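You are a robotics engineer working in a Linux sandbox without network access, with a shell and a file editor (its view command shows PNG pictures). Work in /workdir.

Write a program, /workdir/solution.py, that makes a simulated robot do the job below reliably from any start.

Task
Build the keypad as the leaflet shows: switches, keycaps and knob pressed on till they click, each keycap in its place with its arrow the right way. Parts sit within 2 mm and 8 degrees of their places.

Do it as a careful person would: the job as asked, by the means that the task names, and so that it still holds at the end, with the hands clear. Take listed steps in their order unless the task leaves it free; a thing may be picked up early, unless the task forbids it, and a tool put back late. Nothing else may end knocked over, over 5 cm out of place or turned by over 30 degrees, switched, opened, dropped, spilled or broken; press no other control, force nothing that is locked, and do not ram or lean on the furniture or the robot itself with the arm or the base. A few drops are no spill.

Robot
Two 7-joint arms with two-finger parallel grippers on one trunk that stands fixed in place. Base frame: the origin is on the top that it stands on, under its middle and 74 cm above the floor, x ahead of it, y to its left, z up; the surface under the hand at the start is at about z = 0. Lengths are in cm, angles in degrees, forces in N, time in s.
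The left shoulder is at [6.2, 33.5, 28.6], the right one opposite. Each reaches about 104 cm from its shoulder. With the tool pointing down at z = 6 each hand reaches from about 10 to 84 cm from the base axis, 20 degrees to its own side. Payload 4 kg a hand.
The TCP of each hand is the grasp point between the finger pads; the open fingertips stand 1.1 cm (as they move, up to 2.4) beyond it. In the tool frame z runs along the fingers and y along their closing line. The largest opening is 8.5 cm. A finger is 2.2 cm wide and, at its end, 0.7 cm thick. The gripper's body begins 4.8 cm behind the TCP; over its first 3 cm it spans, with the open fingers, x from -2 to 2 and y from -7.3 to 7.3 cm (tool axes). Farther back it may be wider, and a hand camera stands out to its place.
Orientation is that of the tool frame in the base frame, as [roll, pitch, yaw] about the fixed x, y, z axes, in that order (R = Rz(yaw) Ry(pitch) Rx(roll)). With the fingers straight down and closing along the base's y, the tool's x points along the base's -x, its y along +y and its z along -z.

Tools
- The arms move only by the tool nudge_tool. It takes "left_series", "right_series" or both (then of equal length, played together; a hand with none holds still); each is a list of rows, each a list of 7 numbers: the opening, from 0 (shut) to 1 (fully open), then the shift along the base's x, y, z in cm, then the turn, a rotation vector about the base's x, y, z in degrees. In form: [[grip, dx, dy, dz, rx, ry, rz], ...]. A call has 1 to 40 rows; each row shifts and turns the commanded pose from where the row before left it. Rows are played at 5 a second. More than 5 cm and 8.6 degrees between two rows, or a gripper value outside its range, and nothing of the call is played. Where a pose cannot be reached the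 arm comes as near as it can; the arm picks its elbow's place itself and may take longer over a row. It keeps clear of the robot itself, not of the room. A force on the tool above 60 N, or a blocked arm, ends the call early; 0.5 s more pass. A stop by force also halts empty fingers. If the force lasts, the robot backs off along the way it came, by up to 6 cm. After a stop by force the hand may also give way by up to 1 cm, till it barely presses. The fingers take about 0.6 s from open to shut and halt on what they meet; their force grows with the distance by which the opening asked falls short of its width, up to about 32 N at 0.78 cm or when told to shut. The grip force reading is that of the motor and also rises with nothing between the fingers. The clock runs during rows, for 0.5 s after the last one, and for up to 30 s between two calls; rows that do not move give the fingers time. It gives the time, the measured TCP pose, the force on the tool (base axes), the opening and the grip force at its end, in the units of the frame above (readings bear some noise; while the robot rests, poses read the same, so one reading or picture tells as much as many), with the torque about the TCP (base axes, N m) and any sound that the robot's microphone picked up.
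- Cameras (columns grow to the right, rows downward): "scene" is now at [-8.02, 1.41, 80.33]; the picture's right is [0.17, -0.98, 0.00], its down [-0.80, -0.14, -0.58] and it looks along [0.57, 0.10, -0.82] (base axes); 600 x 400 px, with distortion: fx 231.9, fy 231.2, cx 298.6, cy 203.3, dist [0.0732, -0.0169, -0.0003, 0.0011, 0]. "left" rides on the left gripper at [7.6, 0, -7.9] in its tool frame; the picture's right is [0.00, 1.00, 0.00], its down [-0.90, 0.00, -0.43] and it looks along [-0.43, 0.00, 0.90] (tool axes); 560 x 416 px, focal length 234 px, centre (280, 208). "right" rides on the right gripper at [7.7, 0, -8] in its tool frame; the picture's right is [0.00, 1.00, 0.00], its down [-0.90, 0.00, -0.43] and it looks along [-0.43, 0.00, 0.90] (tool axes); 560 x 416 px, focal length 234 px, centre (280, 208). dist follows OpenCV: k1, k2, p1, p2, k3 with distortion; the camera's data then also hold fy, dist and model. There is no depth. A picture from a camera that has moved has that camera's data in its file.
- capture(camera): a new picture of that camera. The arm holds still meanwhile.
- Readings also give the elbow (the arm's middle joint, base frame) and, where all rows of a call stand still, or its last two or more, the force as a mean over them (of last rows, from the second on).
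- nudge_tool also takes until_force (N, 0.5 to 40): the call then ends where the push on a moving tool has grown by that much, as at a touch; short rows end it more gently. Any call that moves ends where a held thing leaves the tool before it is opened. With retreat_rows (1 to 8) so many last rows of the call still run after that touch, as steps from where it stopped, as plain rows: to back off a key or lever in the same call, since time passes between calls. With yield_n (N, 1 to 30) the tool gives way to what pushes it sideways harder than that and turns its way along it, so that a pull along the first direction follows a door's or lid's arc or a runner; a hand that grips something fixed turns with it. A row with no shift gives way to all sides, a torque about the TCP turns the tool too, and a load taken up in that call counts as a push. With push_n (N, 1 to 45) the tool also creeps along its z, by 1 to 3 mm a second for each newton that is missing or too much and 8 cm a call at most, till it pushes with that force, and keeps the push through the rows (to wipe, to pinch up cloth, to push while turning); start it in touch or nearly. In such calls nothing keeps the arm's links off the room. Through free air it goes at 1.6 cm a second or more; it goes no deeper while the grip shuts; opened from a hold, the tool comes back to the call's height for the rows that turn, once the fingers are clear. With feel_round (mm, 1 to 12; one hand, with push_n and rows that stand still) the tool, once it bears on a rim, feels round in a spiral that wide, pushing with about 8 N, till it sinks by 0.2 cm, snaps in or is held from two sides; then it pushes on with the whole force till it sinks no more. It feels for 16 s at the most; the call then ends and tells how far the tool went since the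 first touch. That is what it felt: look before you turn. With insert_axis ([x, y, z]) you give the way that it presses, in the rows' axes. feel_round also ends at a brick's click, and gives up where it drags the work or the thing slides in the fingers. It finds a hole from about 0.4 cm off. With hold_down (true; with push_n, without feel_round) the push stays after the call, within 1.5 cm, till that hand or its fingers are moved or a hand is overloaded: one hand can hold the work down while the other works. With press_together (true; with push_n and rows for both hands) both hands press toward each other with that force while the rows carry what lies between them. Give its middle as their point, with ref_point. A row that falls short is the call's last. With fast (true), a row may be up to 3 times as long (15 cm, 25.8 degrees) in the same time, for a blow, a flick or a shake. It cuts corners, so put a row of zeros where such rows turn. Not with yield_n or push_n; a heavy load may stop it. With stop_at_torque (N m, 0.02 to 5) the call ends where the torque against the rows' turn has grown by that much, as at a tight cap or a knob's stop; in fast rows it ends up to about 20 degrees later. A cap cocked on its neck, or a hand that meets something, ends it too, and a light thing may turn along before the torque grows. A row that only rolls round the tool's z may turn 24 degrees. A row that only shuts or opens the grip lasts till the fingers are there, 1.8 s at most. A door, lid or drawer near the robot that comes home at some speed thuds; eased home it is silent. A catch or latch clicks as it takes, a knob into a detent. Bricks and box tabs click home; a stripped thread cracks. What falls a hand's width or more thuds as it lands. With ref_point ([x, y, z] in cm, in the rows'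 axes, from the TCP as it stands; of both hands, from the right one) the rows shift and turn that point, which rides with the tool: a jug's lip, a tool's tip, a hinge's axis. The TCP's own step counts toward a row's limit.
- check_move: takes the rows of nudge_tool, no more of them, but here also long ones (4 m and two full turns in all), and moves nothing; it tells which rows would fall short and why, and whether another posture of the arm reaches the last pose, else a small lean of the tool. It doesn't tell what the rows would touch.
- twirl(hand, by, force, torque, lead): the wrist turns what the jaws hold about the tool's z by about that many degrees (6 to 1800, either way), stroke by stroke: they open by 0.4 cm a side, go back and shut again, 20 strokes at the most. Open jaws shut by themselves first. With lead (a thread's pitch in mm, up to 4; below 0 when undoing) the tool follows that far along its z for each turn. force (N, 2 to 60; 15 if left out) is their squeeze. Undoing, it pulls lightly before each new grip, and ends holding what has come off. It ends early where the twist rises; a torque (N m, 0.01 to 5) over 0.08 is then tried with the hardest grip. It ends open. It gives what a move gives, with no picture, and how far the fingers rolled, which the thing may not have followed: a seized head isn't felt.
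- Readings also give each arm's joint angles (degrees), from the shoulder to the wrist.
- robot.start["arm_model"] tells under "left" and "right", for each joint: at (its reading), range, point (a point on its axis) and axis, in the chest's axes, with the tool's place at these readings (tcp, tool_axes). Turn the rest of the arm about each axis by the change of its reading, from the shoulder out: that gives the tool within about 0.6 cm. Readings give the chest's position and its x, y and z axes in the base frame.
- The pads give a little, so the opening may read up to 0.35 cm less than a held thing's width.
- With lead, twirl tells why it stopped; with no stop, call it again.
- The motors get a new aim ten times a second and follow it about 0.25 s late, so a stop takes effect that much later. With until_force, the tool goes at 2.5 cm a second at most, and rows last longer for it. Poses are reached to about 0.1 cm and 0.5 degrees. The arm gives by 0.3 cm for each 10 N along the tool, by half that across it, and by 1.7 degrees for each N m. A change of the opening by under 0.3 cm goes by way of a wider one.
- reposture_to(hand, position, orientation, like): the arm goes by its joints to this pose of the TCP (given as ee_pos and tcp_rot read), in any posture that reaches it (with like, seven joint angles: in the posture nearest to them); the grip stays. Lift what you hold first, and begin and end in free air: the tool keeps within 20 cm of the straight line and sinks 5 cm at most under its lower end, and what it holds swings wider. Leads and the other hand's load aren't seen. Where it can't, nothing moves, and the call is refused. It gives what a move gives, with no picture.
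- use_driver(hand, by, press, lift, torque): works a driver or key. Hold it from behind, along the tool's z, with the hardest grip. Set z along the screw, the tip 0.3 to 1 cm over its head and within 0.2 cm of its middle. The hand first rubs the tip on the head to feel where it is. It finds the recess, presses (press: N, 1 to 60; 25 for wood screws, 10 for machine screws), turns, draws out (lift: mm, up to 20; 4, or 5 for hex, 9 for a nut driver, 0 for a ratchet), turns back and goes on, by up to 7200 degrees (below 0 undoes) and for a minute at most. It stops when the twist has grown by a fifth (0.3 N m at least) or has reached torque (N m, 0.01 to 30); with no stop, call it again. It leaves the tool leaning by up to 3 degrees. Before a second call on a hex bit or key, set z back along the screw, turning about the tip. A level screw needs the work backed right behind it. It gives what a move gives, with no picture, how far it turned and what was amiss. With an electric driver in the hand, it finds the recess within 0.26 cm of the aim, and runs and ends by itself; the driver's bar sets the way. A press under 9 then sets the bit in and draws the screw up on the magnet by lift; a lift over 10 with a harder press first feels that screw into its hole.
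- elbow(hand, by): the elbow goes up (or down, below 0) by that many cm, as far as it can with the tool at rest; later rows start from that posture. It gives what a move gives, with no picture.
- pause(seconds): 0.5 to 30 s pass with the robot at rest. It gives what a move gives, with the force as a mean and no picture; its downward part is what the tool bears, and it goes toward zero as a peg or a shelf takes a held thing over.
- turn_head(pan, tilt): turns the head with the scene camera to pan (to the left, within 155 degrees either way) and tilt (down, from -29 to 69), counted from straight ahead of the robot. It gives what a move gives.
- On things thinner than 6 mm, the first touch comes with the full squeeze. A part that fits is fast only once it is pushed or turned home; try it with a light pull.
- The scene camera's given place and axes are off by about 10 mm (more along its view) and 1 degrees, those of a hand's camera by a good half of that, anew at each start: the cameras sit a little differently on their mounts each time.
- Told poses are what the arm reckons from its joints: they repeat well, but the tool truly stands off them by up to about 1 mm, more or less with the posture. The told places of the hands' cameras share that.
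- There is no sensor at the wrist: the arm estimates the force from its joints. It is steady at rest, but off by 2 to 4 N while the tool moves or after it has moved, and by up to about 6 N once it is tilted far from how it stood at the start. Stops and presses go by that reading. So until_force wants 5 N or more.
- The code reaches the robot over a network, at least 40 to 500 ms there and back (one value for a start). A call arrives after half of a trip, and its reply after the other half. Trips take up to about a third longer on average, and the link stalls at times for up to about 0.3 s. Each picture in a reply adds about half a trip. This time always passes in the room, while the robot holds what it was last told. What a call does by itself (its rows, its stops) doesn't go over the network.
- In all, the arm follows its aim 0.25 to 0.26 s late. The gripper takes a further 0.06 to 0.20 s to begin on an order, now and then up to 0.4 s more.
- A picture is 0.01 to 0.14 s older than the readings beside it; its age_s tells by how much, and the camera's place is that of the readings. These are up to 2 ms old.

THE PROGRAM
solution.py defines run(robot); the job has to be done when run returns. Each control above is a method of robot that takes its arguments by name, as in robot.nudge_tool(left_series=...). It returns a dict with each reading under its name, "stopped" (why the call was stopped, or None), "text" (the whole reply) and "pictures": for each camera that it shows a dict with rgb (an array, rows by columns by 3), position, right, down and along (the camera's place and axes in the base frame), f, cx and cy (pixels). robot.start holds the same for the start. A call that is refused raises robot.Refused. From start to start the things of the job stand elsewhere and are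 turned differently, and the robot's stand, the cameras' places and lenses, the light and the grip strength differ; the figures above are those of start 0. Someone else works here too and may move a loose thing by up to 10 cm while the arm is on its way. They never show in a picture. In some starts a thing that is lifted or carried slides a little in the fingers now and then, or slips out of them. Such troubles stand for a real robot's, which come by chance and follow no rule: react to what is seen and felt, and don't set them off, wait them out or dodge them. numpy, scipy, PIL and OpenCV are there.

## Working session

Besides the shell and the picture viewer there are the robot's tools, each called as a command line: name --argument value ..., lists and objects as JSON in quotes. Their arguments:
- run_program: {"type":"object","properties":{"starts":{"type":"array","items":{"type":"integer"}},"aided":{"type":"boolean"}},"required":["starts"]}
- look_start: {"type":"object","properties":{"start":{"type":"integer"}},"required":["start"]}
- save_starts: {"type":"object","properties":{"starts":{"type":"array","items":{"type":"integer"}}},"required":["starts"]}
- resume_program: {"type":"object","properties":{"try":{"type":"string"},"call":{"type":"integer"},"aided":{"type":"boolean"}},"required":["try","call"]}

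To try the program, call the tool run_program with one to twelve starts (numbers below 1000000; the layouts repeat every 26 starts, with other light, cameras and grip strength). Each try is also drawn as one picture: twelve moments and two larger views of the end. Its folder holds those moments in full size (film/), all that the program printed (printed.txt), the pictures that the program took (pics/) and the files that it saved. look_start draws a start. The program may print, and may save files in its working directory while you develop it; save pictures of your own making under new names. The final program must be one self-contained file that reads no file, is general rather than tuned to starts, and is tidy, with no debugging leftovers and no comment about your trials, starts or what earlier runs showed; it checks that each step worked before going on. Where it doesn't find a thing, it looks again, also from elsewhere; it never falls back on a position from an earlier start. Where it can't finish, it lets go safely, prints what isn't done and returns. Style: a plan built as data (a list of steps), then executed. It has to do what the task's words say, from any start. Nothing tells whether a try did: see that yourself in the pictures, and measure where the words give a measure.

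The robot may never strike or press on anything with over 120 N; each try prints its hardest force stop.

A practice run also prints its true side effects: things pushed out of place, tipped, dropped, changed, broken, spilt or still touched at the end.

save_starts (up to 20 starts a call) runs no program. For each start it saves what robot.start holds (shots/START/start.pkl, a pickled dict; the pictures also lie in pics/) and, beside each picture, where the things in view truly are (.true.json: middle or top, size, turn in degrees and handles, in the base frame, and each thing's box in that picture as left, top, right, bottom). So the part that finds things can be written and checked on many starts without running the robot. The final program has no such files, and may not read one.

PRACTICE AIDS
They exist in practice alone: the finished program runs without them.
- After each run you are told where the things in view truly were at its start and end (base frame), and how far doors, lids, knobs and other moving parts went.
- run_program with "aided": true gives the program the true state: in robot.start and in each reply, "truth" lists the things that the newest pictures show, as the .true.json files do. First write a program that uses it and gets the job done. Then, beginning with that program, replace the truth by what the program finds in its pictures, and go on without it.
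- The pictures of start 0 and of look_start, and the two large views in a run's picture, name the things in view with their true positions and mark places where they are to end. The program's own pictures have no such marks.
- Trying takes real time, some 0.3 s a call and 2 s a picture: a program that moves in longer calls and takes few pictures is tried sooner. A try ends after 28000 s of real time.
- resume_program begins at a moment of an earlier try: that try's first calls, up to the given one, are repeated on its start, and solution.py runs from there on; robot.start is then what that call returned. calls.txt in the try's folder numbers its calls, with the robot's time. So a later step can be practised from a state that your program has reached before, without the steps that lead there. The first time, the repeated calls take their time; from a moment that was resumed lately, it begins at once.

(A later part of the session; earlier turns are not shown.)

```bash
cd /workdir && cat src/10_base.py src/20_arm.py src/30_body.py
```

```text
"""Builds the keypad: six switches, six keycaps and the knob, in the leaflet's order.

Lengths are in cm and angles in degrees; poses are 4x4 matrices in the base frame.
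"""
import itertools
from contextlib import suppress
from dataclasses import dataclass

import cv2
import numpy as np
from scipy import ndimage
from scipy.optimize import least_squares
from scipy.spatial import ConvexHull
from scipy.spatial.transform import Rotation

HANDS = ("left", "right")
UP = np.array([0.0, 0.0, 1.0])


class Setback(Exception):
    """An action did not work out; the step may be tried again."""


# ---------------------------------------------------------------- geometry

def shift(x=0.0, y=0.0, z=0.0):
    pose = np.eye(4)
    pose[:3, 3] = x, y, z
    return pose


def turn(axis, angle):
    i, j = {"x": (1, 2), "y": (2, 0), "z": (0, 1)}[axis]
    pose = np.eye(4)
    pose[i, i] = pose[j, j] = np.cos(np.radians(angle))
    pose[j, i] = np.sin(np.radians(angle))
    pose[i, j] = -pose[j, i]
    return pose


def twist(values):
    """The pose given by a shift and a rotation vector."""
    pose = shift(*values[:3])
    pose[:3, :3] = cv2.Rodrigues(np.radians(np.asarray(values[3:6], float)))[0]
    return pose


def flat(x, y, yaw, z=0.0):
    return shift(x, y, z) @ turn("z", yaw)


def inverse(pose):
    return np.linalg.inv(pose)


def apply(pose, points):
    return np.asarray(points, float) @ pose[:3, :3].T + pose[:3, 3]


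def length(vectors):
    return np.linalg.norm(vectors, axis=-1)


def unit(vectors):
    return vectors / (length(vectors)[..., None] + 1e-12)


def yaw_of(pose):
    return np.degrees(np.arctan2(pose[1, 0], pose[0, 0]))


def tilt_of(pose):
    return np.degrees(np.arccos(np.clip(pose[2, 2], -1, 1)))


def difference(start, goal):
    """Shift and rotation vector, in base axes, that lead from one pose to another."""
    spin = Rotation.from_matrix(goal[:3, :3] @ start[:3, :3].T).as_rotvec(degrees=True)
    return goal[:3, 3] - start[:3, 3], spin


def lattice(*axes):
    return np.array(list(itertools.product(*axes)), float)


@dataclass
class Box:
    pose: np.ndarray
    half: tuple
    margin: float = 0.0

    def distance(self, points):
        excess = np.abs(apply(inverse(self.pose), points)) - self.half
        return length(np.maximum(excess, 0)) + np.minimum(excess.max(-1), 0) - self.margin

    def corners(self):
        return apply(self.pose, lattice((-1, 1), (-1, 1), (-1, 1)) * self.half)


class Surroundings:
    """The room beyond an outline, up to the height of what may stand there."""

    def __init__(self, outline):
        self.sides = ConvexHull(outline).equations

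    def distance(self, points):
        beyond = (points[..., :2] @ self.sides[:, :2].T + self.sides[:, 2]).max(-1)
        return np.maximum(7 - beyond, points[..., 2] - 40)


def block(pose, size, margin=0.0):
    """A box that stands on the origin of pose."""
    return Box(pose @ shift(z=size[2] / 2), np.array(size) / 2, margin)


# ---------------------------------------------------------------- the arms

FINGERS_DOWN = turn("y", 180)
CAMERA_MOUNT = shift(7.69, 0, -8.04) @ turn("y", -25.47) @ turn("z", 90)
FULL_OPENING = 8.5
PARKED = np.array([-25.0, -12.0, 0.0, 62.0, 0.0, 105.0, 0.0])
MAST = [*(block(turn("z", angle), (10, 4.2, 5)) for angle in range(0, 180, 45)), block(shift(2.5, 0, 6), (8, 4.2, 5)),
        block(shift(0.2, 0, 5) @ turn("y", -15), (8.5, 8.5, 73))]
HEAD = Box(shift(-10, 0, 82), (9, 9, 9))
JOINT_WEIGHTS = np.array([1.0, 1.0, 0.8, 0.8, 0.6, 0.6, 0.4])


def tip_reach(opening):
    """How far the fingertips stand beyond the TCP."""
    return float(np.interp(opening, [0, 2, 3, 4.3, 5.1, 7, 8.5], [2.38, 2.38, 2.35, 2.22, 2.08, 1.62, 1.1]))


def finger_balls(opening):
    """Balls (x, y, z, radius) in the tool frame that fill the fingers."""
    tip, gap = tip_reach(opening), opening / 2
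    balls = [(x, gap + y, tip - z, 0.15) for x in (-0.95, -0.32, 0.32, 0.95) for y in (0.15, 0.55)
             for z in (0.15, 0.8, 1.5, 2.3, 3.2)]
    balls += [(0, gap + 0.75, tip - 2.2, 0.75), (0, gap + 0.9, tip - 3.4, 0.9), (0, gap + 1.6, tip - 5.0, 1.6)]
    balls = np.array(balls)
    return np.vstack([balls, balls * (1, -1, 1, 1)])


def hand_balls(opening):
    """Balls in the tool frame that fill the gripper's body, the cameras and the wrist."""
    span = 4.3 + 0.12 * opening
    return np.array([
        (0, span, -6.5, 2.2), (0, -span, -6.5, 2.2), (0, 1.8, -6.0, 2.3), (0, -1.8, -6.0, 2.3),
        (0, 3.8, -9.0, 2.5), (0, -3.8, -9.0, 2.5), (0, 0, -10.0, 4.0), (0, 0, -13.5, 4.3),
        (0, 0, -18, 4.5), (0, 0, -22.5, 4.6), (0, 0, -27, 5.0),
        (8.1, 0, -9.0, 3.0), (4.8, 0, -11, 2.5), (5.5, 2.5, -16, 3.0), (5.5, -2.5, -16, 3.0)])


def finger_hulls(opening):
    """Corners, in the tool frame, of convex bodies round the fingers and their links."""
    tip, gap = tip_reach(opening), opening / 2
    pad = np.vstack([lattice((-1.15, 1.15), (gap, gap + 0.85), [tip + 0.05]),
                     lattice((-1.15, 1.15), (gap, gap + 1.7), [tip - 4.0])])
    links = np.vstack([lattice((-2, 2), (gap - 0.1, gap + 3.0), [tip - 3.8]), lattice((-2, 2), (0, 7.3), [-6.5])])
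    palm = lattice((-2, 3.6), (-4, 4), (-5.2, -7))
    return [pad, pad * (1, -1, 1), links, links * (1, -1, 1), palm]


def spin_matrices(axes, angles):
    return Rotation.from_rotvec(axes * angles[:, None], degrees=True).as_matrix()


def zyz_angles(matrices, branch):
    """Angles of Rz Ry Rz; branch is the sign of the middle one."""
    first = np.arctan2(branch * matrices[:, 1, 2], branch * matrices[:, 0, 2])
    middle = branch * np.arccos(np.clip(matrices[:, 2, 2], -1, 1))
    last = np.arctan2(branch * matrices[:, 2, 1], -branch * matrices[:, 2, 0])
    return np.degrees(np.stack([first, middle, last], 1))


class Chain:
    """Kinematics of one arm, for many postures at a time."""

    def __init__(self, model, chest):
        self.at = np.array(model["at"], float)
        self.points = apply(chest, model["point"])
        self.axes = unit(np.array(model["axis"]) @ chest[:3, :3].T)
        tool = shift(*model["tcp"])
        tool[:3, :3] = Rotation.from_matrix(np.array(model["tool_axes"]).T).as_matrix()
        self.tool = chest @ tool
        self.low, self.high = np.array(model["range"], float).T
        tools, points, axes = self.forward(np.zeros((1, 7)))
        self.signs = np.sign(axes[0].sum(1))
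        self.stretched = tools[0, :3, :3]
        self.shoulder = np.r_[points[0, 0, :2], points[0, 1, 2]]
        self.upper, self.fore, self.hand = np.diff(np.r_[points[0, [1, 3, 5], 2], tools[0, 2, 3]])

    def forward(self, postures):
        """Tool poses, and the points and axes of the joints."""
        count = len(postures)
        spin, offset = np.tile(np.eye(3), (count, 1, 1)), np.zeros((count, 3))
        points, axes = np.empty((2, count, 7, 3))
        for i in range(7):
            points[:, i] = spin @ self.points[i] + offset
            axes[:, i] = spin @ self.axes[i]
            spin = spin @ spin_matrices(self.axes[i], postures[:, i] - self.at[i])
            offset = points[:, i] - spin @ self.points[i]
        moved = np.tile(np.eye(4), (count, 1, 1))
        moved[:, :3, :3], moved[:, :3, 3] = spin, offset
        return moved @ self.tool, points, axes

    def solve(self, goals, seeds, rounds=8):
        """Postures near the seeds for the goals, and which of them get there."""
        postures = np.array(seeds, float)
        for _ in range(rounds):
            tools, points, axes = self.forward(postures)
            spin = Rotation.from_matrix(goals[:, :3, :3] @ tools[:, :3, :3].transpose(0, 2, 1)).as_rotvec()
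            error = np.hstack([goals[:, :3, 3] - tools[:, :3, 3], 25 * spin])
            jacobian = np.concatenate([np.cross(axes, tools[:, None, :3, 3] - points), 25 * axes], 2)
            pull = np.linalg.solve(jacobian.transpose(0, 2, 1) @ jacobian + 0.5 * np.eye(6), error[..., None])
            step = np.degrees(jacobian @ pull)[..., 0]
            step /= np.maximum(1, np.abs(step).max(1, keepdims=True) / 20)
            postures = np.clip(postures + step, self.low + 3, self.high - 3)
        return postures, length(error) < 0.1

    def postures(self, goals, swivels=(0, -25, 25, -50, 50)):
        """All sorts of postures that reach the goals, and the goal that each belongs to."""
        index, swivel, branch = lattice(range(len(goals)), np.radians(swivels), (1, -1)).T
        index = index.astype(int)
        line = goals[index, :3, 3] - self.hand * goals[index, :3, 2] - self.shoulder
        span, line = length(line), unit(line)
        side = unit(np.cross(UP, line))
        out = np.cross(line, side) * np.cos(swivel)[:, None] + side * np.sin(swivel)[:, None]
        rise = np.arccos(np.clip((self.upper ** 2 + span ** 2 - self.fore ** 2) / (2 * self.upper * span), -1, 1))
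        bend = np.degrees(np.arccos(np.clip(
            (span ** 2 - self.upper ** 2 - self.fore ** 2) / (2 * self.upper * self.fore), -1, 1)))
        along = line * np.cos(rise)[:, None] + out * np.sin(rise)[:, None]
        hinge = np.cross(out, line)
        upper = np.stack([np.cross(hinge, along), hinge, along], 2)
        fore = spin_matrices(hinge, bend) @ upper
        wrist = fore.transpose(0, 2, 1) @ goals[index, :3, :3] @ self.stretched.T
        lean = np.where(upper[:, 2, 0] <= 0, 1, -1)
        seeds = np.column_stack([zyz_angles(upper, lean), bend, zyz_angles(wrist, branch)]) * self.signs
        keep = (span < self.upper + self.fore) & np.all((seeds > self.low - 6) & (seeds < self.high + 6), 1)
        if not keep.any():
            return seeds[keep], index[keep]
        postures, reached = self.solve(goals[index[keep]], seeds[keep])
        return postures[reached], index[keep][reached]

    def strain(self, postures):
        """How awkward postures are: near the joints' ends, twisted or stretched out."""
        room = np.minimum(postures - self.low, self.high - postures)
        twisted = (postures[:, 2] / 70) ** 2 + (postures[:, 4] / 130) ** 2 + (postures[:, 0] / 130) ** 4
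        straight = np.maximum(0, 1 - postures[:, 3] / 35) * 3 + np.maximum(0, 1 - np.abs(postures[:, 5]) / 15)
        return 3 * (np.maximum(0, 1 - room / 14) ** 2).sum(1) + twisted + straight

    def balls(self, postures, opening, with_fingers=True):
        """Centres and radii of balls that fill the arm: ten on the links, the rest on the hand."""
        tools, points, _ = self.forward(postures)
        share = np.linspace(0.2, 1, 5)[:, None]
        links = [points[:, None, a] * (1 - share) + points[:, None, b] * share for a, b in ((1, 3), (3, 5))]
        gap, tip = opening / 2, tip_reach(opening)
        fingers = [(0, side * (gap + y), tip - z, r) for side in (-1, 1)
                   for y, z, r in ((0.35, 0.9, 1.3), (0.7, 2.8, 1.3), (1.6, 5, 1.8))]
        hand = np.vstack([hand_balls(opening), fingers, (0, 0, tip, 1.3)]) if with_fingers else hand_balls(opening)
        centres = hand[:, :3] @ tools[:, :3, :3].transpose(0, 2, 1) + tools[:, None, :3, 3]
        return np.concatenate(links + [centres], 1), np.r_[[5.5] * 5, [5.0] * 5, hand[:, 3]]


class Body:
    """The robot's controls, with its latest readings and the sounds that it heard."""

    def __init__(self, robot):
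        self.robot, self.reading = robot, robot.start
        chest = shift(*robot.start["chest position"])
        chest[:3, :3] = np.array(robot.start["chest axes"]).T
        self.chains = {hand: Chain(robot.start["arm_model"][hand], chest) for hand in HANDS}
        self.grip = {hand: FULL_OPENING for hand in HANDS}
        self.sounds = []

    def call(self, control, **arguments):
        try:
            reply = getattr(self.robot, control)(**arguments)
        except self.robot.Refused as refusal:
            raise Setback(f"{control} was refused: {refusal}") from refusal
        if "left_ee_pos" in reply:
            self.reading = reply
        self.sounds += str(reply.get("heard", "")).replace(",", " ").split()
        return reply

    def pose(self, hand):
        pose = shift(*self.reading[f"{hand}_ee_pos"])
        pose[:3, :3] = Rotation.from_euler("xyz", self.reading[f"{hand}_tcp_rot"], degrees=True).as_matrix()
        return pose

    def posture(self, hand):
        return np.array(self.reading[f"{hand}_joint angles"], float)

    def opening(self, hand):
        return self.reading[f"{hand}_opening"]

    def parked(self, hand):
        return np.abs(self.posture(hand) - PARKED).max() < 10

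    def rows(self, hand, step, spin, pace):
        count = int(np.clip(np.ceil(max(length(step) / pace, length(spin) / 6)), 1, 36))
        return [[min(1.0, self.grip[hand] / FULL_OPENING), *(np.r_[step, spin] / count).tolist()]] * count

    def nudge(self, hand, step=(0, 0, 0), spin=(0, 0, 0), pace=2.5, rest=0, **options):
        rows = self.rows(hand, step, spin, pace) + self.rows(hand, (0, 0, 0), (0, 0, 0), 1) * rest
        reply = self.call("nudge_tool", **{f"{hand}_series": rows}, **options)
        if reply["stopped"] and not options:
            raise Setback(reply["stopped"])
        return reply

    def move(self, hand, goal, **options):
        """Goes straight to a pose."""
        return self.nudge(hand, *difference(self.pose(hand), goal), **options)

    def reaches(self, hand, goal):
        rows = self.rows(hand, *difference(self.pose(hand), goal), 2.5)
        return "fall short" not in self.call("check_move", **{f"{hand}_series": rows})["text"]

    def set_grip(self, hand, opening):
        if opening != self.grip[hand]:
            self.grip[hand] = opening
            self.nudge(hand, rest=1)

    def hulls(self, camera):
        """Sets of points round the pieces of the robot that a camera may see."""
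        ball = unit(lattice((-1, 0, 1), (-1, 0, 1), (-1, 0, 1)))
        hulls = [box.corners() for box in MAST]
        for hand, chain in self.chains.items():
            joints = [chain.shoulder * (1 - UP) + UP, *chain.forward(self.posture(hand)[None])[1][0, [1, 3, 5]]]
            if hand != camera:
                joints.append(apply(self.pose(hand), (2, 0, -10)))
            balls = [joint + radius * ball for joint, radius in zip(joints, (5.3, 7.5, 7.5, 7.5, 7.5))]
            hulls += [np.vstack(ends) for ends in zip(balls, balls[1:])]
            hulls += [apply(self.pose(hand), hull) for hull in finger_hulls(self.opening(hand))]
        return hulls

    def room(self, hand, postures, boxes, others=None, with_fingers=True):
        """The least gap, for each posture, between the arm and the boxes, the table and the robot."""
        other = HANDS[hand == "left"]
        centres, radii = self.chains[hand].balls(postures, self.opening(hand), with_fingers)
        gaps = centres[..., 2] - radii
        for box in [*boxes, *MAST, HEAD]:
            gaps = np.minimum(gaps, box.distance(centres) - radii)
        for chain in self.chains.values():
            nearest = np.minimum(centres * UP, chain.shoulder * UP) + chain.shoulder * (1 - UP)
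            first = 5 if chain is self.chains[hand] else 0
            gaps[:, first:] = np.minimum(gaps, length(centres - nearest) - radii - 6.5)[:, first:]
        parked, sizes = self.chains[other].balls(np.atleast_2d(self.posture(other) if others is None else others), 8)
        crossing = length(centres[:, ::2, None] - parked[0, ::2]) - radii[::2, None] - sizes[::2] - 5
        folding = length(centres[:, 10:, None] - centres[:, None, :5]) - radii[10:, None] - 7
        return np.min([gaps.min(1), crossing.min((1, 2)), folding.min((1, 2))], 0)

    def routes(self, hand, goal):
        """Ways to a posture as lists of postures, the low and straight ones first."""
        chain, start = self.chains[hand], self.posture(hand)
        ends = chain.forward(np.array([start, goal]))[0]
        share = np.linspace(0, 1, int(length(ends[1, :3, 3] - ends[0, :3, 3]) / 22) + 2)[:, None]
        blend = start * (1 - share) + goal * share
        for height in (0, 11, 18, 27, 35, 45):
            poses = chain.forward(blend)[0]
            poses[:, :3, 3] = ends[0, :3, 3] * (1 - share) + ends[1, :3, 3] * share
            poses[:, 2, 3] = np.maximum(poses[:, 2, 3], height)
            yield [start, *chain.solve(poses, blend, 12)[0], goal]
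        chance = np.random.default_rng(int(self.reading["t"] * 10))
        for _ in range(150):
            raised = ends.copy()
            raised[:, :3, 3] += chance.uniform((-8, -8, 2), (8, 8, 30), (2, 3))
            first, last = chain.solve(raised, [start, goal], 12)[0]
            middle = (first + last) / 2
            yield [start, first, middle + (PARKED - middle) * chance.uniform(0, 1, 7), last, goal]

    def swing(self, hand, goal, pose=None, halvings=3):
        """Goes straight by the joints; a way that is refused as a whole is gone in halves."""
        tool = self.chains[hand].forward(goal[None])[0][0] if pose is None else pose
        angles = Rotation.from_matrix(tool[:3, :3]).as_euler("xyz", degrees=True)
        try:
            reply = self.call("reposture_to", hand=hand, position=tool[:3, 3].tolist(), orientation=angles.tolist(),
                              like=goal.tolist())
        except Setback:
            if not halvings:
                raise
            self.swing(hand, (self.posture(hand) + goal) / 2, None, halvings - 1)
            self.swing(hand, goal, pose, halvings - 1)
        else:
            if reply["stopped"]:
                raise Setback(reply["stopped"])

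    def travel(self, hand, goal, boxes, pose=None):
        """Goes to a posture on a way that keeps clear of the boxes; pose is the exact place of the tool there."""
        start = self.posture(hand)
        at_ends = self.room(hand, np.array([start, goal]), boxes) - 0.3
        for route in self.routes(hand, goal):
            path = np.vstack([np.linspace(a, b, int(np.abs(b - a).max() / 2) + 2) for a, b in zip(route, route[1:])])
            way = np.r_[0, np.cumsum(length(np.diff(path, axis=0) * JOINT_WEIGHTS))]
            wanted = np.minimum(1.5, np.minimum(at_ends[0] + 0.03 * way, at_ends[1] + 0.03 * (way[-1] - way)))
            if np.all(self.room(hand, path, boxes) > wanted):
                break
        else:
            raise Setback("no clear way for the arm")
        for stop in route[1:-1]:
            if min(np.abs(stop - start).max(), np.abs(stop - goal).max()) > 1:
                self.swing(hand, stop)
        self.swing(hand, goal, pose)
        self.call("pause", seconds=0.5)

    def options(self, hand, goals, boxes, gap, with_fingers=True):
        """For each goal pose: the cost of its best clear posture (infinite without one), and that posture."""
        chain = self.chains[hand]
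        costs, best = np.full(len(goals), np.inf), np.zeros((len(goals), 7))
        postures, index = chain.postures(np.array(goals))
        if len(postures):
            room = self.room(hand, postures, boxes, PARKED, with_fingers)
            cost = (chain.strain(postures) + np.maximum(0, 3 - room) / 2
                    + length((postures - self.posture(hand)) * JOINT_WEIGHTS) / 200)
            for i in np.argsort(-cost):
                if room[i] > gap:
                    costs[index[i]], best[index[i]] = cost[i], postures[i]
        return costs, best

    def approaches(self, hand, goals, starts, boxes):
        """Like options, for goals that are neared in a straight line; the postures are those at the starts."""
        costs, postures = self.options(hand, goals, boxes, 0.5, with_fingers=False)
        good = np.flatnonzero(np.isfinite(costs))
        if len(good):
            postures[good], reached = self.chains[hand].solve(starts[good], postures[good])
            costs[good[~reached | (self.room(hand, postures[good], boxes, PARKED, with_fingers=False) < 0.5)]] = np.inf
        return costs, postures
```

```bash
cd /workdir && cat src/40_shapes.py src/50_vision.py
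```

```text
# ---------------------------------------------------------------- what the things look like

BLACK, CREAM, RED, WHITE, COPPER = (62, 61, 63), (200, 196, 184), (175, 62, 58), (222, 218, 212), (200, 128, 85)
METAL, BOARD, WALNUT, BEECH = (185, 187, 192), (35, 50, 38), (115, 80, 62), (195, 160, 110)


@dataclass(eq=False)
class Face:
    corners: np.ndarray
    colour: np.ndarray
    level: float

    def __post_init__(self):
        self.normal = unit(np.cross(*np.diff(self.corners[:3], axis=0)))


def rectangle(width, depth=None, x=0.0, y=0.0):
    return np.array([(1, 1), (-1, 1), (-1, -1), (1, -1)]) * (width / 2, (depth or width) / 2) + (x, y)


def circle(width, sides=10):
    angles = np.arange(sides) * 2 * np.pi / sides
    return np.column_stack([np.cos(angles), np.sin(angles)]) * width / 2


def raised(outline, z):
    return np.column_stack([outline, np.full(len(outline), z)])


def decal(outline, z, colour):
    return Face(raised(outline, z), np.array(colour, float), z)


def prism(outline, bottom, top, colour, taper=1.0, flank=None):
    lower, upper = raised(outline, bottom), raised(outline * taper, top)
    colour, level = np.array(colour, float), (bottom + top) / 2
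    flank = colour if flank is None else np.array(flank, float)
    sides = [Face(np.array([lower[i - 1], lower[i], upper[i], upper[i - 1]]), flank, level) for i in range(len(lower))]
    return sides + [Face(lower[::-1], colour, level), Face(upper, colour, level)]


def wedge(base, tip, half):
    return np.array([(base, half), (base, -half), (tip, 0)])


@dataclass(eq=False)
class Kind:
    """A sort of part. Its frame has the origin in the middle of its foot."""
    name: str
    shape: list
    tint: tuple
    width: float
    height: float
    period: int      # it looks the same after this turn about its axis
    tilts: tuple     # those at which it comes to rest
    waist: float     # height of the middle of its flanks
    grip: float      # height of the fingertips over its foot while it is pressed on
    seat: float      # height of its foot in the finished keypad
    snag: float      # how far over its seat it stops when it misses

    def middle(self, pose):
        return apply(pose, (0, 0, self.height / 2))

    def corners(self, pose):
        return apply(pose, np.vstack([face.corners for face in self.shape]))

    def lowered(self, pose, point=(0, 0, 0)):
        """Its pose when, turned as it is, it rests over a point."""
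        return shift(*(point - np.r_[self.middle(pose)[:2], self.corners(pose)[:, 2].min()])) @ pose

    def resting(self, point, yaw, tilt):
        return self.lowered(turn("z", yaw) @ turn("y", tilt), point)

    def box(self, pose, margin=0.0):
        return block(pose, (self.width, self.width, self.height), margin)


def keycap(name, colour, sign, heading):
    marks = [apply(turn("z", heading), raised(outline, 0))[:, :2] for outline in sign]
    shape = prism(rectangle(2.0), 0, 1.2, colour, 0.915) + [decal(mark, 1.2, WHITE) for mark in marks]
    return Kind(f"{name} keycap", shape, colour, 1.95, 1.2, 360, (0, 94, 180), 0.6, 0.25, 2.6, 0.4)


DOUBLE = [wedge(-0.45, 0.04, 0.38), wedge(-0.01, 0.48, 0.38)]
KEYCAPS = [keycap("blue", (72, 104, 170), DOUBLE, 180),
           keycap("green", (62, 132, 74), [wedge(-0.32, 0.48, 0.45)], 0),
           keycap("orange", (205, 113, 52), DOUBLE, 0),
           keycap("purple", (115, 75, 140), [wedge(-0.38, 0.46, 0.45)], 90),
           keycap("teal", (53, 133, 128), [wedge(-0.38, 0.46, 0.45)], -90),
           keycap("red", (185, 62, 56), [wedge(-0.38, 0.13, 0.38), rectangle(0.22, 0.76, 0.26)], 0)]
SWITCH_TOP = (prism(rectangle(1.56), 0.8, 0.9, CREAM) + prism(rectangle(1.48), 0.9, 1.56, BLACK, 0.94)
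              + prism(rectangle(0.69), 1.56, 1.63, RED) + prism(circle(0.44, sides=4), 1.63, 2.0, RED))
SWITCH_FOOT = prism(circle(0.38, sides=6), 0, 0.3, CREAM) + prism(rectangle(1.24), 0.3, 0.8, CREAM, 1.15)
SWITCH = Kind("switch", SWITCH_FOOT + SWITCH_TOP, (92, 66, 68), 1.53, 2.0, 90, (0, 35, 93, 140, 180), 1.2, 1.0, 1.4, 0.45)
KNOB = Kind("knob", prism(circle(2.82, sides=16), 0, 1.6, COPPER) + prism(circle(2.82, sides=16), 1.6, 1.8, COPPER, 0.9),
            COPPER, 2.8, 1.8, 15, (0, 90, 180), 0.9, 0.3, 2.5, 1.2)
KINDS = [SWITCH, *KEYCAPS, KNOB]

CASE_SIZE, TRAY_SIZE = (23.0, 5.2, 2.2), (13.6, 7.6, 1.6)
HOLES = lattice(np.arange(6) * 2.5 - 8.65, [0], CASE_SIZE[2:])
SHAFT_AT = 8.04
POCKETS = lattice((-4.2, 0, 4.2), (-2.1, 2.1), [0.8])
CASE = (prism(rectangle(*CASE_SIZE[:2]), 0, 2.2, WALNUT, flank=(130, 125, 120))
        + [decal(rectangle(21.4, 5.2), 2.2, METAL)] + [decal(rectangle(1.42, x=x), z, BOARD) for x, _, z in HOLES])
SHAFT = prism(circle(1.16, sides=6), 2.2, 2.35, METAL) + prism(circle(0.62), 2.35, 3.7, METAL)
TRAY = prism(rectangle(*TRAY_SIZE[:2]), 0, 1.6, BEECH) + [
    decal(rectangle(1.5, x=x, y=y), 1.6, (95, 75, 50)) for x, y, _ in POCKETS]
LEAFLET_PROFILE = [(-9.65, 0.3), (5.2, 26.4), (9.65, 0.3)]
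LEAFLET_EDGES = np.array([[(-21, *corner), (21, *corner)] for corner in LEAFLET_PROFILE]
                         + [[(x, *LEAFLET_PROFILE[0]), (x, *corner)] for corner in LEAFLET_PROFILE[1:] for x in (-21, 21)])


def leaflet_boxes(pose, margin):
    return [Box(pose @ shift(y=-9.65) @ turn("x", 60.5) @ shift(0, 15.2, -0.3), (21, 15.2, 0.4), margin),
            block(pose, (42, 19.3, 0.5), margin), block(pose @ shift(y=2), (27, 12, 9), margin),
            block(pose @ shift(y=2.5), (27, 5, 17), margin)]


def leaflet_hull(pose, margin):
    points = np.vstack([np.linspace(*edge, 9) for edge in LEAFLET_EDGES])
    return apply(pose, points + margin * np.sign(points) * (1, 1, 0))

# ---------------------------------------------------------------- pictures

NOISE = 12.0


def smooth(image, sigma):
    return cv2.GaussianBlur(image, (0, 0), sigma).reshape(image.shape)


def dulled(image, share):
    """Lets brightness count less than colour."""
    return image - share * image.mean(2, keepdims=True)


class View:
    """A picture and the camera that took it; mounts holds each camera's correction, hulls the robot's shape."""

    def __init__(self, camera, picture, mounts, hulls):
        self.camera, self.picture, self.mounts, self.hulls = camera, picture, mounts, hulls
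        self.rgb = np.asarray(picture["rgb"], np.float32)
        self.told = shift(*picture["position"])
        axes = np.column_stack([picture["right"], picture["down"], picture["along"]])
        self.told[:3, :3] = Rotation.from_matrix(axes).as_matrix()

    @property
    def pose(self):
        return self.told @ self.mounts[self.camera]

    def project(self, points, pose=None):
        local = apply(inverse(self.pose if pose is None else pose), points)
        rays = local[..., :2] / np.maximum(local[..., 2:], 0.05)
        spread = np.minimum((rays ** 2).sum(-1, keepdims=True), 3)
        lens = self.picture
        k1, k2 = lens.get("dist", (0, 0))[:2]
        rays = rays * (1 + k1 * spread + k2 * spread ** 2)
        return rays * (lens["f"], lens.get("fy", lens["f"])) + (lens["cx"] - 0.5, lens["cy"] - 0.5)

    def clear(self, hulls=()):
        """Which pixels are hidden neither by the robot nor by the convex hulls of these sets of points."""
        mask, pose = np.ones(self.rgb.shape[:2], np.float32), self.pose
        for hull in self.hulls + list(hulls):
            ahead = hull[(hull - pose[:3, 3]) @ pose[:3, 2] > 0.5]
            if len(ahead) > 2:
                cv2.fillConvexPoly(mask, cv2.convexHull(np.round(self.project(ahead)).astype(np.int32)), 0)
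        return mask

    def shows(self, points, hulls=()):
        pixels = self.project(np.atleast_2d(points))
        return ndimage.map_coordinates(self.clear(hulls), pixels.T[::-1], order=0) > 0


class Patch:
    """A piece of a picture, laid flat on the xy plane of a frame with step cm to the pixel."""

    def __init__(self, view, frame, half, step, hulls=(), detail=4.0):
        self.frame, self.step, self.detail = frame, step, detail
        self.middle = np.ceil(np.broadcast_to(half, 2) / step)
        self.eye = apply(inverse(frame), view.pose[:3, 3])
        cells = np.stack(np.meshgrid(*[np.arange(2 * count + 1) for count in self.middle]), -1)
        pixels = np.clip(view.project(self.place(cells)), -9, 9999).astype(np.float32)
        grain = length(self.eye) / view.picture["f"] / step
        source = smooth(view.rgb, 0.45 / grain) if grain < 0.8 else view.rgb
        self.blur = max(0.6, 0.8 * grain)
        self.image = cv2.remap(source, pixels, None, cv2.INTER_CUBIC, borderMode=cv2.BORDER_REPLICATE)
        self.valid = (cv2.remap(view.clear(hulls), pixels, None, cv2.INTER_LINEAR) > 0.99)[..., None].astype(np.float32)
        self.support = smooth(self.valid, detail) + 1e-4
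        self.ground = np.median(self.image[self.valid[..., 0] > 0], 0) if self.valid.any() else np.zeros(3, np.float32)

    def place(self, cells):
        """Where pixels of the patch lie in the base frame."""
        return ((np.asarray(cells) - self.middle) * self.step) @ self.frame[:3, :2].T + self.frame[:3, 3]

    def project(self, points):
        local = apply(inverse(self.frame), points)
        depth = self.eye[2] / np.maximum(self.eye[2] - local[..., 2:], 0.5)
        return (self.eye[:2] + (local[..., :2] - self.eye[:2]) * depth) / self.step + self.middle

    def outlines(self, figure, pose):
        """The faces of a figure that look at the camera, from back to front, with outline and shaded colour."""
        eye = apply(self.frame, self.eye)
        pieces = [(shape, pose @ offset) for shape, offset in figure]
        seen = []
        for shape, place in pieces[:1] + sorted(pieces[1:], key=lambda piece: -length(piece[1][:3, 3] - eye)):
            local = apply(inverse(place), eye)
            faces = sorted((face for face in shape if face.normal @ (local - face.corners[0]) > 0),
                           key=lambda face: -abs(face.level - local[2]))
            corners = self.project(apply(place, np.vstack([face.corners for face in faces])))
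            for face, outline in zip(faces, np.split(corners, np.cumsum([len(face.corners) for face in faces]))):
                seen.append((face, outline, face.colour * (0.65 + 0.35 * (place[2, :3] @ face.normal))))
        return seen

    def draw(self, outlines, inks, ground, fine):
        canvas = np.empty((self.image.shape[0] * fine, self.image.shape[1] * fine, len(ground)), np.uint8)
        cv2.rectangle(canvas, (0, 0), canvas.shape[1::-1], np.asarray(ground, float).tolist(), -1)
        for outline, ink in zip(outlines, inks):
            corners = np.round(((outline + 0.5) * fine - 0.5) * 16).astype(np.int32)
            cv2.fillConvexPoly(canvas, corners, np.asarray(ink, float).tolist(), shift=4)
        return canvas

    def silhouette(self, outlines):
        return self.draw(outlines, [[255]] * len(outlines), [0], 1)

    def paint(self, outlines, colours, ground, fine=4):
        canvas = self.draw(outlines, colours, ground, fine)
        return smooth(cv2.resize(canvas, self.image.shape[1::-1], interpolation=cv2.INTER_AREA).astype(np.float32),
                      self.blur)

    def sharpen(self, image, share=1.0):
        """Takes out slow changes, as those of light and shade."""
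        return (image - share * smooth(image * self.valid, self.detail) / self.support) * self.valid

    def match(self, figure, poses, reach=np.inf, dulling=0.0):
        """Shifts each pose within the plane to where the figure looks most like the picture; the best come first."""
        image = dulled(self.sharpen(self.image), dulling)
        energy = (image ** 2).sum(2)
        found = []
        for pose in poses:
            _, outlines, colours = zip(*self.outlines(figure, pose))
            corners = np.vstack(outlines)
            low = np.maximum(corners.min(0) - self.detail, 0).astype(int)
            crop = tuple(slice(a, int(b + self.detail + 2)) for a, b in zip(low, corners.max(0)))[::-1]
            window = (smooth(self.silhouette(outlines)[crop], 1.5) > 20).astype(np.float32)
            model = self.paint(outlines, colours, self.ground, 2)[crop]
            model = dulled(model - smooth(model, self.detail), dulling) * window
            power = np.maximum(cv2.matchTemplate(energy, window, cv2.TM_CCORR), 0) + 0.1 * (model ** 2).sum()
            score = cv2.matchTemplate(image, model, cv2.TM_CCORR) / np.sqrt(power * (model ** 2).sum())
            down, right = np.ogrid[:score.shape[0], :score.shape[1]]
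            near = np.hypot(right - low[0], down - low[1]) * self.step <= reach
            _, best, _, cell = cv2.minMaxLoc(score * near)
            found.append((best, shift(*(self.place(cell) - self.place(low))) @ pose))
        return sorted(found, key=lambda item: -item[0])

    def explain(self, figure, pose):
        """Gives each face the colour that suits the picture best; returns the colours and what is left over."""
        faces, outlines, shades = zip(*self.outlines(figure, pose))
        usual = {None: self.ground, **dict(zip(faces, shades))}
        labels = {face: label for label, face in enumerate(usual)}
        rows, columns = self.image.shape[:2]
        cells = np.arange(rows * columns).reshape(rows, columns).repeat(4, 0).repeat(4, 1) * len(labels)
        canvas = self.draw(outlines, [[labels[face]] for face in faces], [0], 4)
        cover = np.bincount((cells + canvas[..., 0]).ravel(), minlength=rows * columns * len(labels)) / 16
        cover = smooth(cover.reshape(rows, columns, -1).astype(np.float32), self.blur)
        design = self.sharpen(cover, 0.9).reshape(rows * columns, -1)
        pull = np.diag(0.004 * (cover * self.valid).sum((0, 1)) + 0.1)
        colours = np.array(list(usual.values()), np.float32)
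        left = rest = self.sharpen(self.image, 0.9).reshape(-1, 3) - design @ colours
        for scale in (60, 20):
            weighted = design / (1 + (left ** 2).mean(1, keepdims=True) / scale ** 2)
            change = np.linalg.solve(weighted.T @ design + pull, weighted.T @ rest).astype(np.float32)
            left = rest - design @ change
        return dict(zip(usual, np.clip(colours + change, 0, 255))), left, (pull @ change ** 2).mean(1).sum()

    def portray(self, figure, pose, colours):
        faces, outlines, shades = zip(*self.outlines(figure, pose))
        return self.paint(outlines, [colours.get(face, shade) for face, shade in zip(faces, shades)], colours[None])


def fit(patches, figure, pose, spread, pivot=None, radius=1.0, rounds=10):
    """Moves a figure till it suits the patches; returns its pose and the misfit.

    spread tells how far it may be off along and about the axes of pivot; radius is its size.
    """
    pivot = shift(*pose[:3, 3]) if pivot is None else pivot
    free = np.flatnonzero(spread)
    steps = (0.6 * patches[0].step * np.repeat([1, np.degrees(1 / radius)], 3))[free]
    stiffness = (steps / np.array(spread)[free]) ** 2 * 3

    def posed(values):
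        return pivot @ twist(np.eye(6)[:, free] @ (values * steps)) @ inverse(pivot) @ pose

    values, best = np.zeros(len(free)), (np.inf, pose)
    for remaining in range(rounds, -1, -1):
        curvature, slope, misfit = np.diag(stiffness), -stiffness * values, stiffness @ values ** 2
        for patch in patches:
            colours, left, oddness = patch.explain(figure, posed(values))
            excess = 1 + (left ** 2).mean(1) / NOISE ** 2
            misfit += np.log(excess).sum() + oddness / NOISE ** 2
            if remaining:
                changes = np.array([patch.sharpen(patch.portray(figure, posed(values + way), colours)
                                                  - patch.portray(figure, posed(values - way), colours), 0.9).ravel()
                                    for way in np.eye(len(free))]) / 2
                weighted = changes / excess.repeat(3) / (3 * NOISE ** 2)
                curvature, slope = curvature + weighted @ changes.T, slope + weighted @ left.ravel()
        best = min(best, (misfit, posed(values)), key=lambda item: item[0])
        change = np.linalg.solve(curvature, slope) * 1.3
        if np.abs(change).max() < 0.08:
            break
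        values = values + np.clip(change, -3, 3)
    return best[::-1]


def resemblance(patch, figure, pose, colours=None):
    """How well a figure's look agrees with the picture round it, up to 1."""
    outlines = [outline for _, outline, _ in patch.outlines(figure, pose)]
    window = smooth(patch.silhouette(outlines), 1.5) > 20
    drawn = patch.portray(figure, pose, colours or {None: patch.ground})
    seen, drawn = (dulled(smooth(patch.sharpen(image), 0.7), 0.65) * window for image in (patch.image, drawn))
    return float(unit(seen.ravel()) @ unit(drawn.ravel()))
```

```bash
cd /workdir && cat src/60_finding.py
```

```text
# ---------------------------------------------------------------- finding things in pictures

def warmth(image):
    """How much redder than the grey table each pixel is: paper a little, wood a lot."""
    warm = (image[..., 0] - image[..., 2]) / (image.sum(2) + 10)
    pale = image.min(2)
    return warm - np.quantile(warm[pale >= np.quantile(pale, 0.8)], 0.35)


def leaflet_cues(view):
    """For each pixel: how much it looks like paper, and the strength and doubled direction of its edge."""
    image = cv2.medianBlur(cv2.morphologyEx(view.rgb, cv2.MORPH_CLOSE, np.ones((5, 5))), 5)
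    paper = np.interp(warmth(image), (-0.08, -0.02, 0.01, 0.13, 0.2), (-3, 0, 1.5, 1.5, -4))
    printed = smooth((view.rgb.min(2) < 0.78 * image.min(2)).astype(np.float32), 3)
    paper = np.minimum(paper, 4 * printed)
    pale = np.log(smooth(image.mean(2), 0.8) + 60)
    slope = (cv2.Sobel(pale, -1, 1, 0) + 1j * cv2.Sobel(pale, -1, 0, 1)) / 8
    edges = slope ** 2 / (np.abs(slope) ** 2 + 0.015 ** 2)
    weight = view.clear() * (3 if view.camera == "scene" else 1)
    return np.dstack([paper, edges.real, edges.imag]).astype(np.float32) * weight[..., None]


def find_leaflet(views, near=None):
    """The leaflet's pose that has the most paper inside its outline and the most edges along it."""
    rim = np.vstack([np.linspace(*edge, 10)[1:-1] for edge in LEAFLET_EDGES])
    front, top, back = np.array(LEAFLET_PROFILE)
    inside = [(x, *(front + (end - front) * share)) for x in np.linspace(-19, 19, 7)
              for end in (top, back) for share in (0.1, 0.4, 0.7, 0.92)]
    points = np.stack([inside, rim, rim + np.repeat(unit(np.diff(LEAFLET_EDGES, axis=1))[:, 0], 8, 0)])
    cues = [leaflet_cues(view) for view in views]

    def support(guesses, view, cue):
        heading, middle = np.exp(1j * np.radians(guesses[:, 2])), guesses[:, 0] + 1j * guesses[:, 1]
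        plan = (points[..., 0] + 1j * points[..., 1])[..., None] * heading + middle
        placed = np.stack(np.broadcast_arrays(plan.real, plan.imag, points[..., 2:]), -1)
        pixels = np.clip(view.project(placed), -999, 9999).astype(np.float32)
        paper, edges = (cv2.remap(cue, some, None, cv2.INTER_LINEAR) for some in pixels[:2])
        behind = ((complex(*view.pose[:2, 3]) - middle) / heading).imag - front[0]
        facing = np.clip(1.3 - 1.5 * np.arctan2(behind, view.pose[2, 3]), 0, 1.5)
        paper = np.where(paper[..., 0] > 0, facing, 1) * paper[..., 0]
        u, v = np.moveaxis(unit(pixels[2] - pixels[1]), -1, 0)
        return (0.5 * paper + edges[..., 1] * (v * v - u * u) - edges[..., 2] * 2 * u * v).mean(0)

    chance = np.random.default_rng(0)
    guesses = lattice(np.arange(0, 90, 4), np.arange(-60, 61, 4), np.arange(0, 360, 10))
    if near is not None:
        guesses = chance.normal((*near[:2, 3], yaw_of(near)), (1.5, 1.5, 2), (2000, 3))
    for blur, keep, spread in ((4, 300, 1.6), (2.5, 100, 0.8), (1.5, 50, 0.4), (1.5, 1, 0)):
        blurred = [smooth(cue, blur) * np.float32([near is None or 0.3, 1, 1]) for cue in cues]
        scores = np.concatenate([sum(support(some, *seen) for seen in zip(views, blurred))
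                                 for some in np.array_split(guesses, len(guesses) // 1000 + 1)])
        guesses = chance.normal(guesses[np.argsort(-scores)[:keep]].repeat(40, 0), np.multiply(spread, (1, 1, 2.5)))
    return flat(*guesses[0]), scores.max()


def tones(rgb):
    """Brightness and two measures of colour that hardly change with the light."""
    red, green, blue = np.moveaxis(np.maximum(rgb, 0), -1, 0)
    level = (red + green + blue) / 3 + 30
    return np.stack([0.5 * np.log(level), (red - green) / level, (red + green - 2 * blue) / level / 2], -1)


@dataclass(eq=False)
class Spot:
    """Something of a part's size that stands out from its surroundings."""
    point: np.ndarray
    strength: float
    tone: np.ndarray
    ground: np.ndarray

    def odds(self, kind):
        """How well its colour suits a kind of part, up to 1."""
        seen, usual = (self.tone - self.ground)[1:], (tones(np.array(kind.tint, float)) - self.ground)[1:]
        share = np.clip(seen @ usual / (usual @ usual + 1e-6), 0.55, 1.3)
        return float(np.exp(-(length(seen - share * usual) / 0.17) ** 2))


def find_spots(patch):
    filled = np.where(patch.valid > 0, patch.image, smooth(patch.image * patch.valid, patch.detail) / patch.support)
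    ground = tones(cv2.medianBlur(np.clip(filled, 0, 255).astype(np.uint8), 2 * int(3.2 / patch.step) + 1).astype(np.float32))
    tone = tones(filled)
    sigma = 0.8 / patch.step
    contrast = smooth(length(smooth(tone - ground, 0.7)) * patch.valid[..., 0], sigma)
    xx, yy, xy = (cv2.Sobel(contrast, -1, *order) / 4 for order in ((2, 0), (0, 2), (1, 1)))
    strength = -((xx + yy) / 2 + np.hypot((xx - yy) / 2, xy)) * sigma ** 2 * patch.valid[..., 0]
    peaks = (strength == ndimage.maximum_filter(strength, int(2.2 / patch.step))) & (strength > 0.008)
    tone = smooth(tone, 0.4 / patch.step)
    return [Spot(patch.place((u, v)), strength[v, u], tone[v, u], ground[v, u]) for v, u in np.argwhere(peaks)]


@dataclass(eq=False)
class Part:
    kind: Kind
    pose: np.ndarray
    score: float = 1.0

    @property
    def middle(self):
        return self.kind.middle(self.pose)


def alone(shape):
    return [(shape, np.eye(4))]


def close_ups(views, kind, pose, hulls=()):
    return [Patch(view, shift(*kind.middle(pose)), 1 + 0.6 * kind.width, 0.07, hulls) for view in views]


def rating(patches, kind, pose):
    """How sure it is that such a part lies there, by its usual colours and by those that suit best."""
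    figure = alone(kind.shape)
    return float(np.mean([resemblance(patch, figure, pose, colours) for patch in patches
                          for colours in (None, patch.explain(figure, pose)[0])]))


def shows_stem(patch, pose):
    """Whether there is red where a switch would have its stem."""
    red = tones(smooth(patch.image, 1.5)) @ (0, 1, -0.8)
    near = length(np.dstack(np.indices(red.shape)[::-1]) - patch.project(apply(pose, (0, 0, 1.75)))) < 0.3 / patch.step
    return red.max(where=near, initial=0) > 0.17


def identify(views, points, kinds, hulls=()):
    """The part that best explains the views, if it rests on one of the points; None if none does."""
    guesses = []
    for point in points:
        patches = [Patch(view, shift(*point + UP), 3.6, 0.12, hulls) for view in views]
        for kind, patch in itertools.product(kinds, patches):
            for tilt in kind.tilts:
                poses = [kind.resting(point, yaw, tilt) for yaw in range(0, 360 if tilt % 180 else min(kind.period, 90), 15)]
                _, found = patch.match(alone(kind.shape), poses, 1.4, 0.65)[0]
                for pose in (found @ turn("z", angle) for angle in range(0, kind.period if tilt < 180 else 1, 90)):
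                    score = np.mean([resemblance(other, alone(kind.shape), pose) for other in patches])
                    guesses.append((score + 0.08 * (tilt == 0), kind, pose, tilt, point[2]))
    guesses.sort(key=lambda guess: -guess[0])
    parts = []
    for score, kind, guess, tilt, floor in guesses[:8]:
        patches = close_ups(views, kind, guess, hulls)
        steady = floor < 1 and tilt % 90 < 5
        freedoms = [False] * (steady or len(views) < 2) + [True] * (len(views) > 1 and (kind is SWITCH or not steady))
        for free in freedoms if score > max(0.4, guesses[0][0] - 0.15) else ():
            spread = (1, 1, 0.3, 15, 15, 20) if free else (1, 1, 0.1, 0, 0, 20)
            pose, _ = fit(patches, alone(kind.shape), guess, spread, patches[0].frame, rounds=18)
            sureness = rating(patches, kind, pose)
            if kind is SWITCH and not any(shows_stem(patch, pose) for patch in patches):
                sureness -= 0.12 if tilt > 120 and floor == 0 else 0.25
            if steady and not free:
                pose, sureness = kind.lowered(pose, (*kind.middle(pose)[:2], floor)), sureness + 0.03
            parts.append(Part(kind, pose, sureness))
    return max((part for part in parts if part.score > 0.66), key=lambda part: part.score, default=None)


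def slide(before, part, after):
    """How far the gripped part in one view of the hand's camera has moved in the fingers by a later view."""
    frame, half, reach = part.pose @ shift(z=0.8 * part.kind.height), 1.6 + 0.6 * part.kind.width, 20
    after = View(before.camera, {**before.picture, "rgb": after.rgb}, before.mounts, before.hulls)
    first, second = (Patch(view, frame, half, 0.04, detail=10) for view in (before, after))
    outlines = [outline for _, outline, _ in first.outlines(alone(part.kind.shape), part.pose)]
    inner = np.s_[reach:-reach, reach:-reach]
    window = ((smooth(first.silhouette(outlines), 2) > 200) * first.valid)[inner]
    old, new = (patch.sharpen(tones(smooth(patch.image, 1)) * np.float32([0.3, 1, 1])) for patch in (first, second))
    power = np.maximum(cv2.matchTemplate((new ** 2).sum(2), window, cv2.TM_CCORR), 1e-6)
    *_, cell = cv2.minMaxLoc(cv2.matchTemplate(new, old[inner] * window, cv2.TM_CCORR) / np.sqrt(power))
    return length(np.subtract(cell, reach)) * first.step


def find_table(view, leaflet, anchors):
    """Outline of the stretch round the anchors that ends at wood or at something much darker."""
    patch = Patch(view, shift(45, 0, 1), 68, 0.25, [leaflet_hull(leaflet, 2)])
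    level = ndimage.grey_opening(ndimage.median_filter(patch.image.mean(2), 9), 11) * patch.valid[..., 0]
    plain = (warmth(smooth(patch.image, 1) * patch.valid) < 0.11) & (level > 0.58 * ndimage.maximum_filter(level, 25))
    labels, _ = ndimage.label(ndimage.binary_erosion(plain, iterations=int(1.8 / patch.step)))
    points = patch.place(np.dstack(np.indices(plain.shape)[::-1]))[..., :2]
    near = np.any([length(points - anchor[:2, 3]) < 10 for anchor in anchors], 0)
    return cv2.convexHull(points[near | np.isin(labels, labels[near & (labels > 0)])].astype(np.float32))


def find_flat(view, figure, size, near=None, reach=16, turns=range(-36, 37, 3), hulls=()):
    """Score and pose of the case or the tray: about a known pose, or else anywhere on the table."""
    step = float(np.clip(view.pose[2, 3] / 150, 0.16, 0.3))
    if near is None:
        near, reach, turns = shift(45), 60, range(0, 360, 4)
    patch = Patch(view, shift(*near[:2, 3], size[2]), reach + size[0] / 2 + 3, step, hulls)
    return patch.match(figure, [near @ turn("z", angle) for angle in turns], reach)[0]


def refine_flat(view, figure, size, pose, hulls=()):
    for step in (0.14, 0.07):
        patch = Patch(view, pose @ shift(z=size[2]), (size[0] / 2 + 1, size[1] / 2 + 0.8), step, hulls)
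        pose, _ = fit([patch], figure, pose, (1, 1, 0, 0, 0, 5), pose, size[0] / 3)
    return pose


def sight_holes(view, case):
    """Where in the picture the middles of the empty case's holes are, and which of them can be seen."""
    middle = shift(*HOLES.mean(0))
    for step, spread in ((0.16, (1, 1, 2, 0, 0, 5)), (0.06, (1, 1, 1, 1, 1, 3))):
        case, _ = fit([Patch(view, case @ middle, (7.8, 1.9), step)], alone(CASE), case, spread, case @ middle, 5)
    return view.project(apply(case, HOLES)), view.shows(apply(case, HOLES))


def solve_mount(sightings, case):
    """The camera's correction and the case's pose that suit all sightings, and the error left in pixels."""
    def errors(values):
        holes = apply(flat(*values[6:]), HOLES)
        return np.concatenate([(view.project(holes, view.told @ twist(values[:6])) - pixels)[seen].ravel()
                               for view, pixels, seen in sightings] + [0.3 * values[:6]])

    result = least_squares(errors, np.r_[np.zeros(6), case[:2, 3], yaw_of(case)])
    return twist(result.x[:6]), flat(*result.x[6:]), np.sqrt(np.mean(result.fun ** 2))
```

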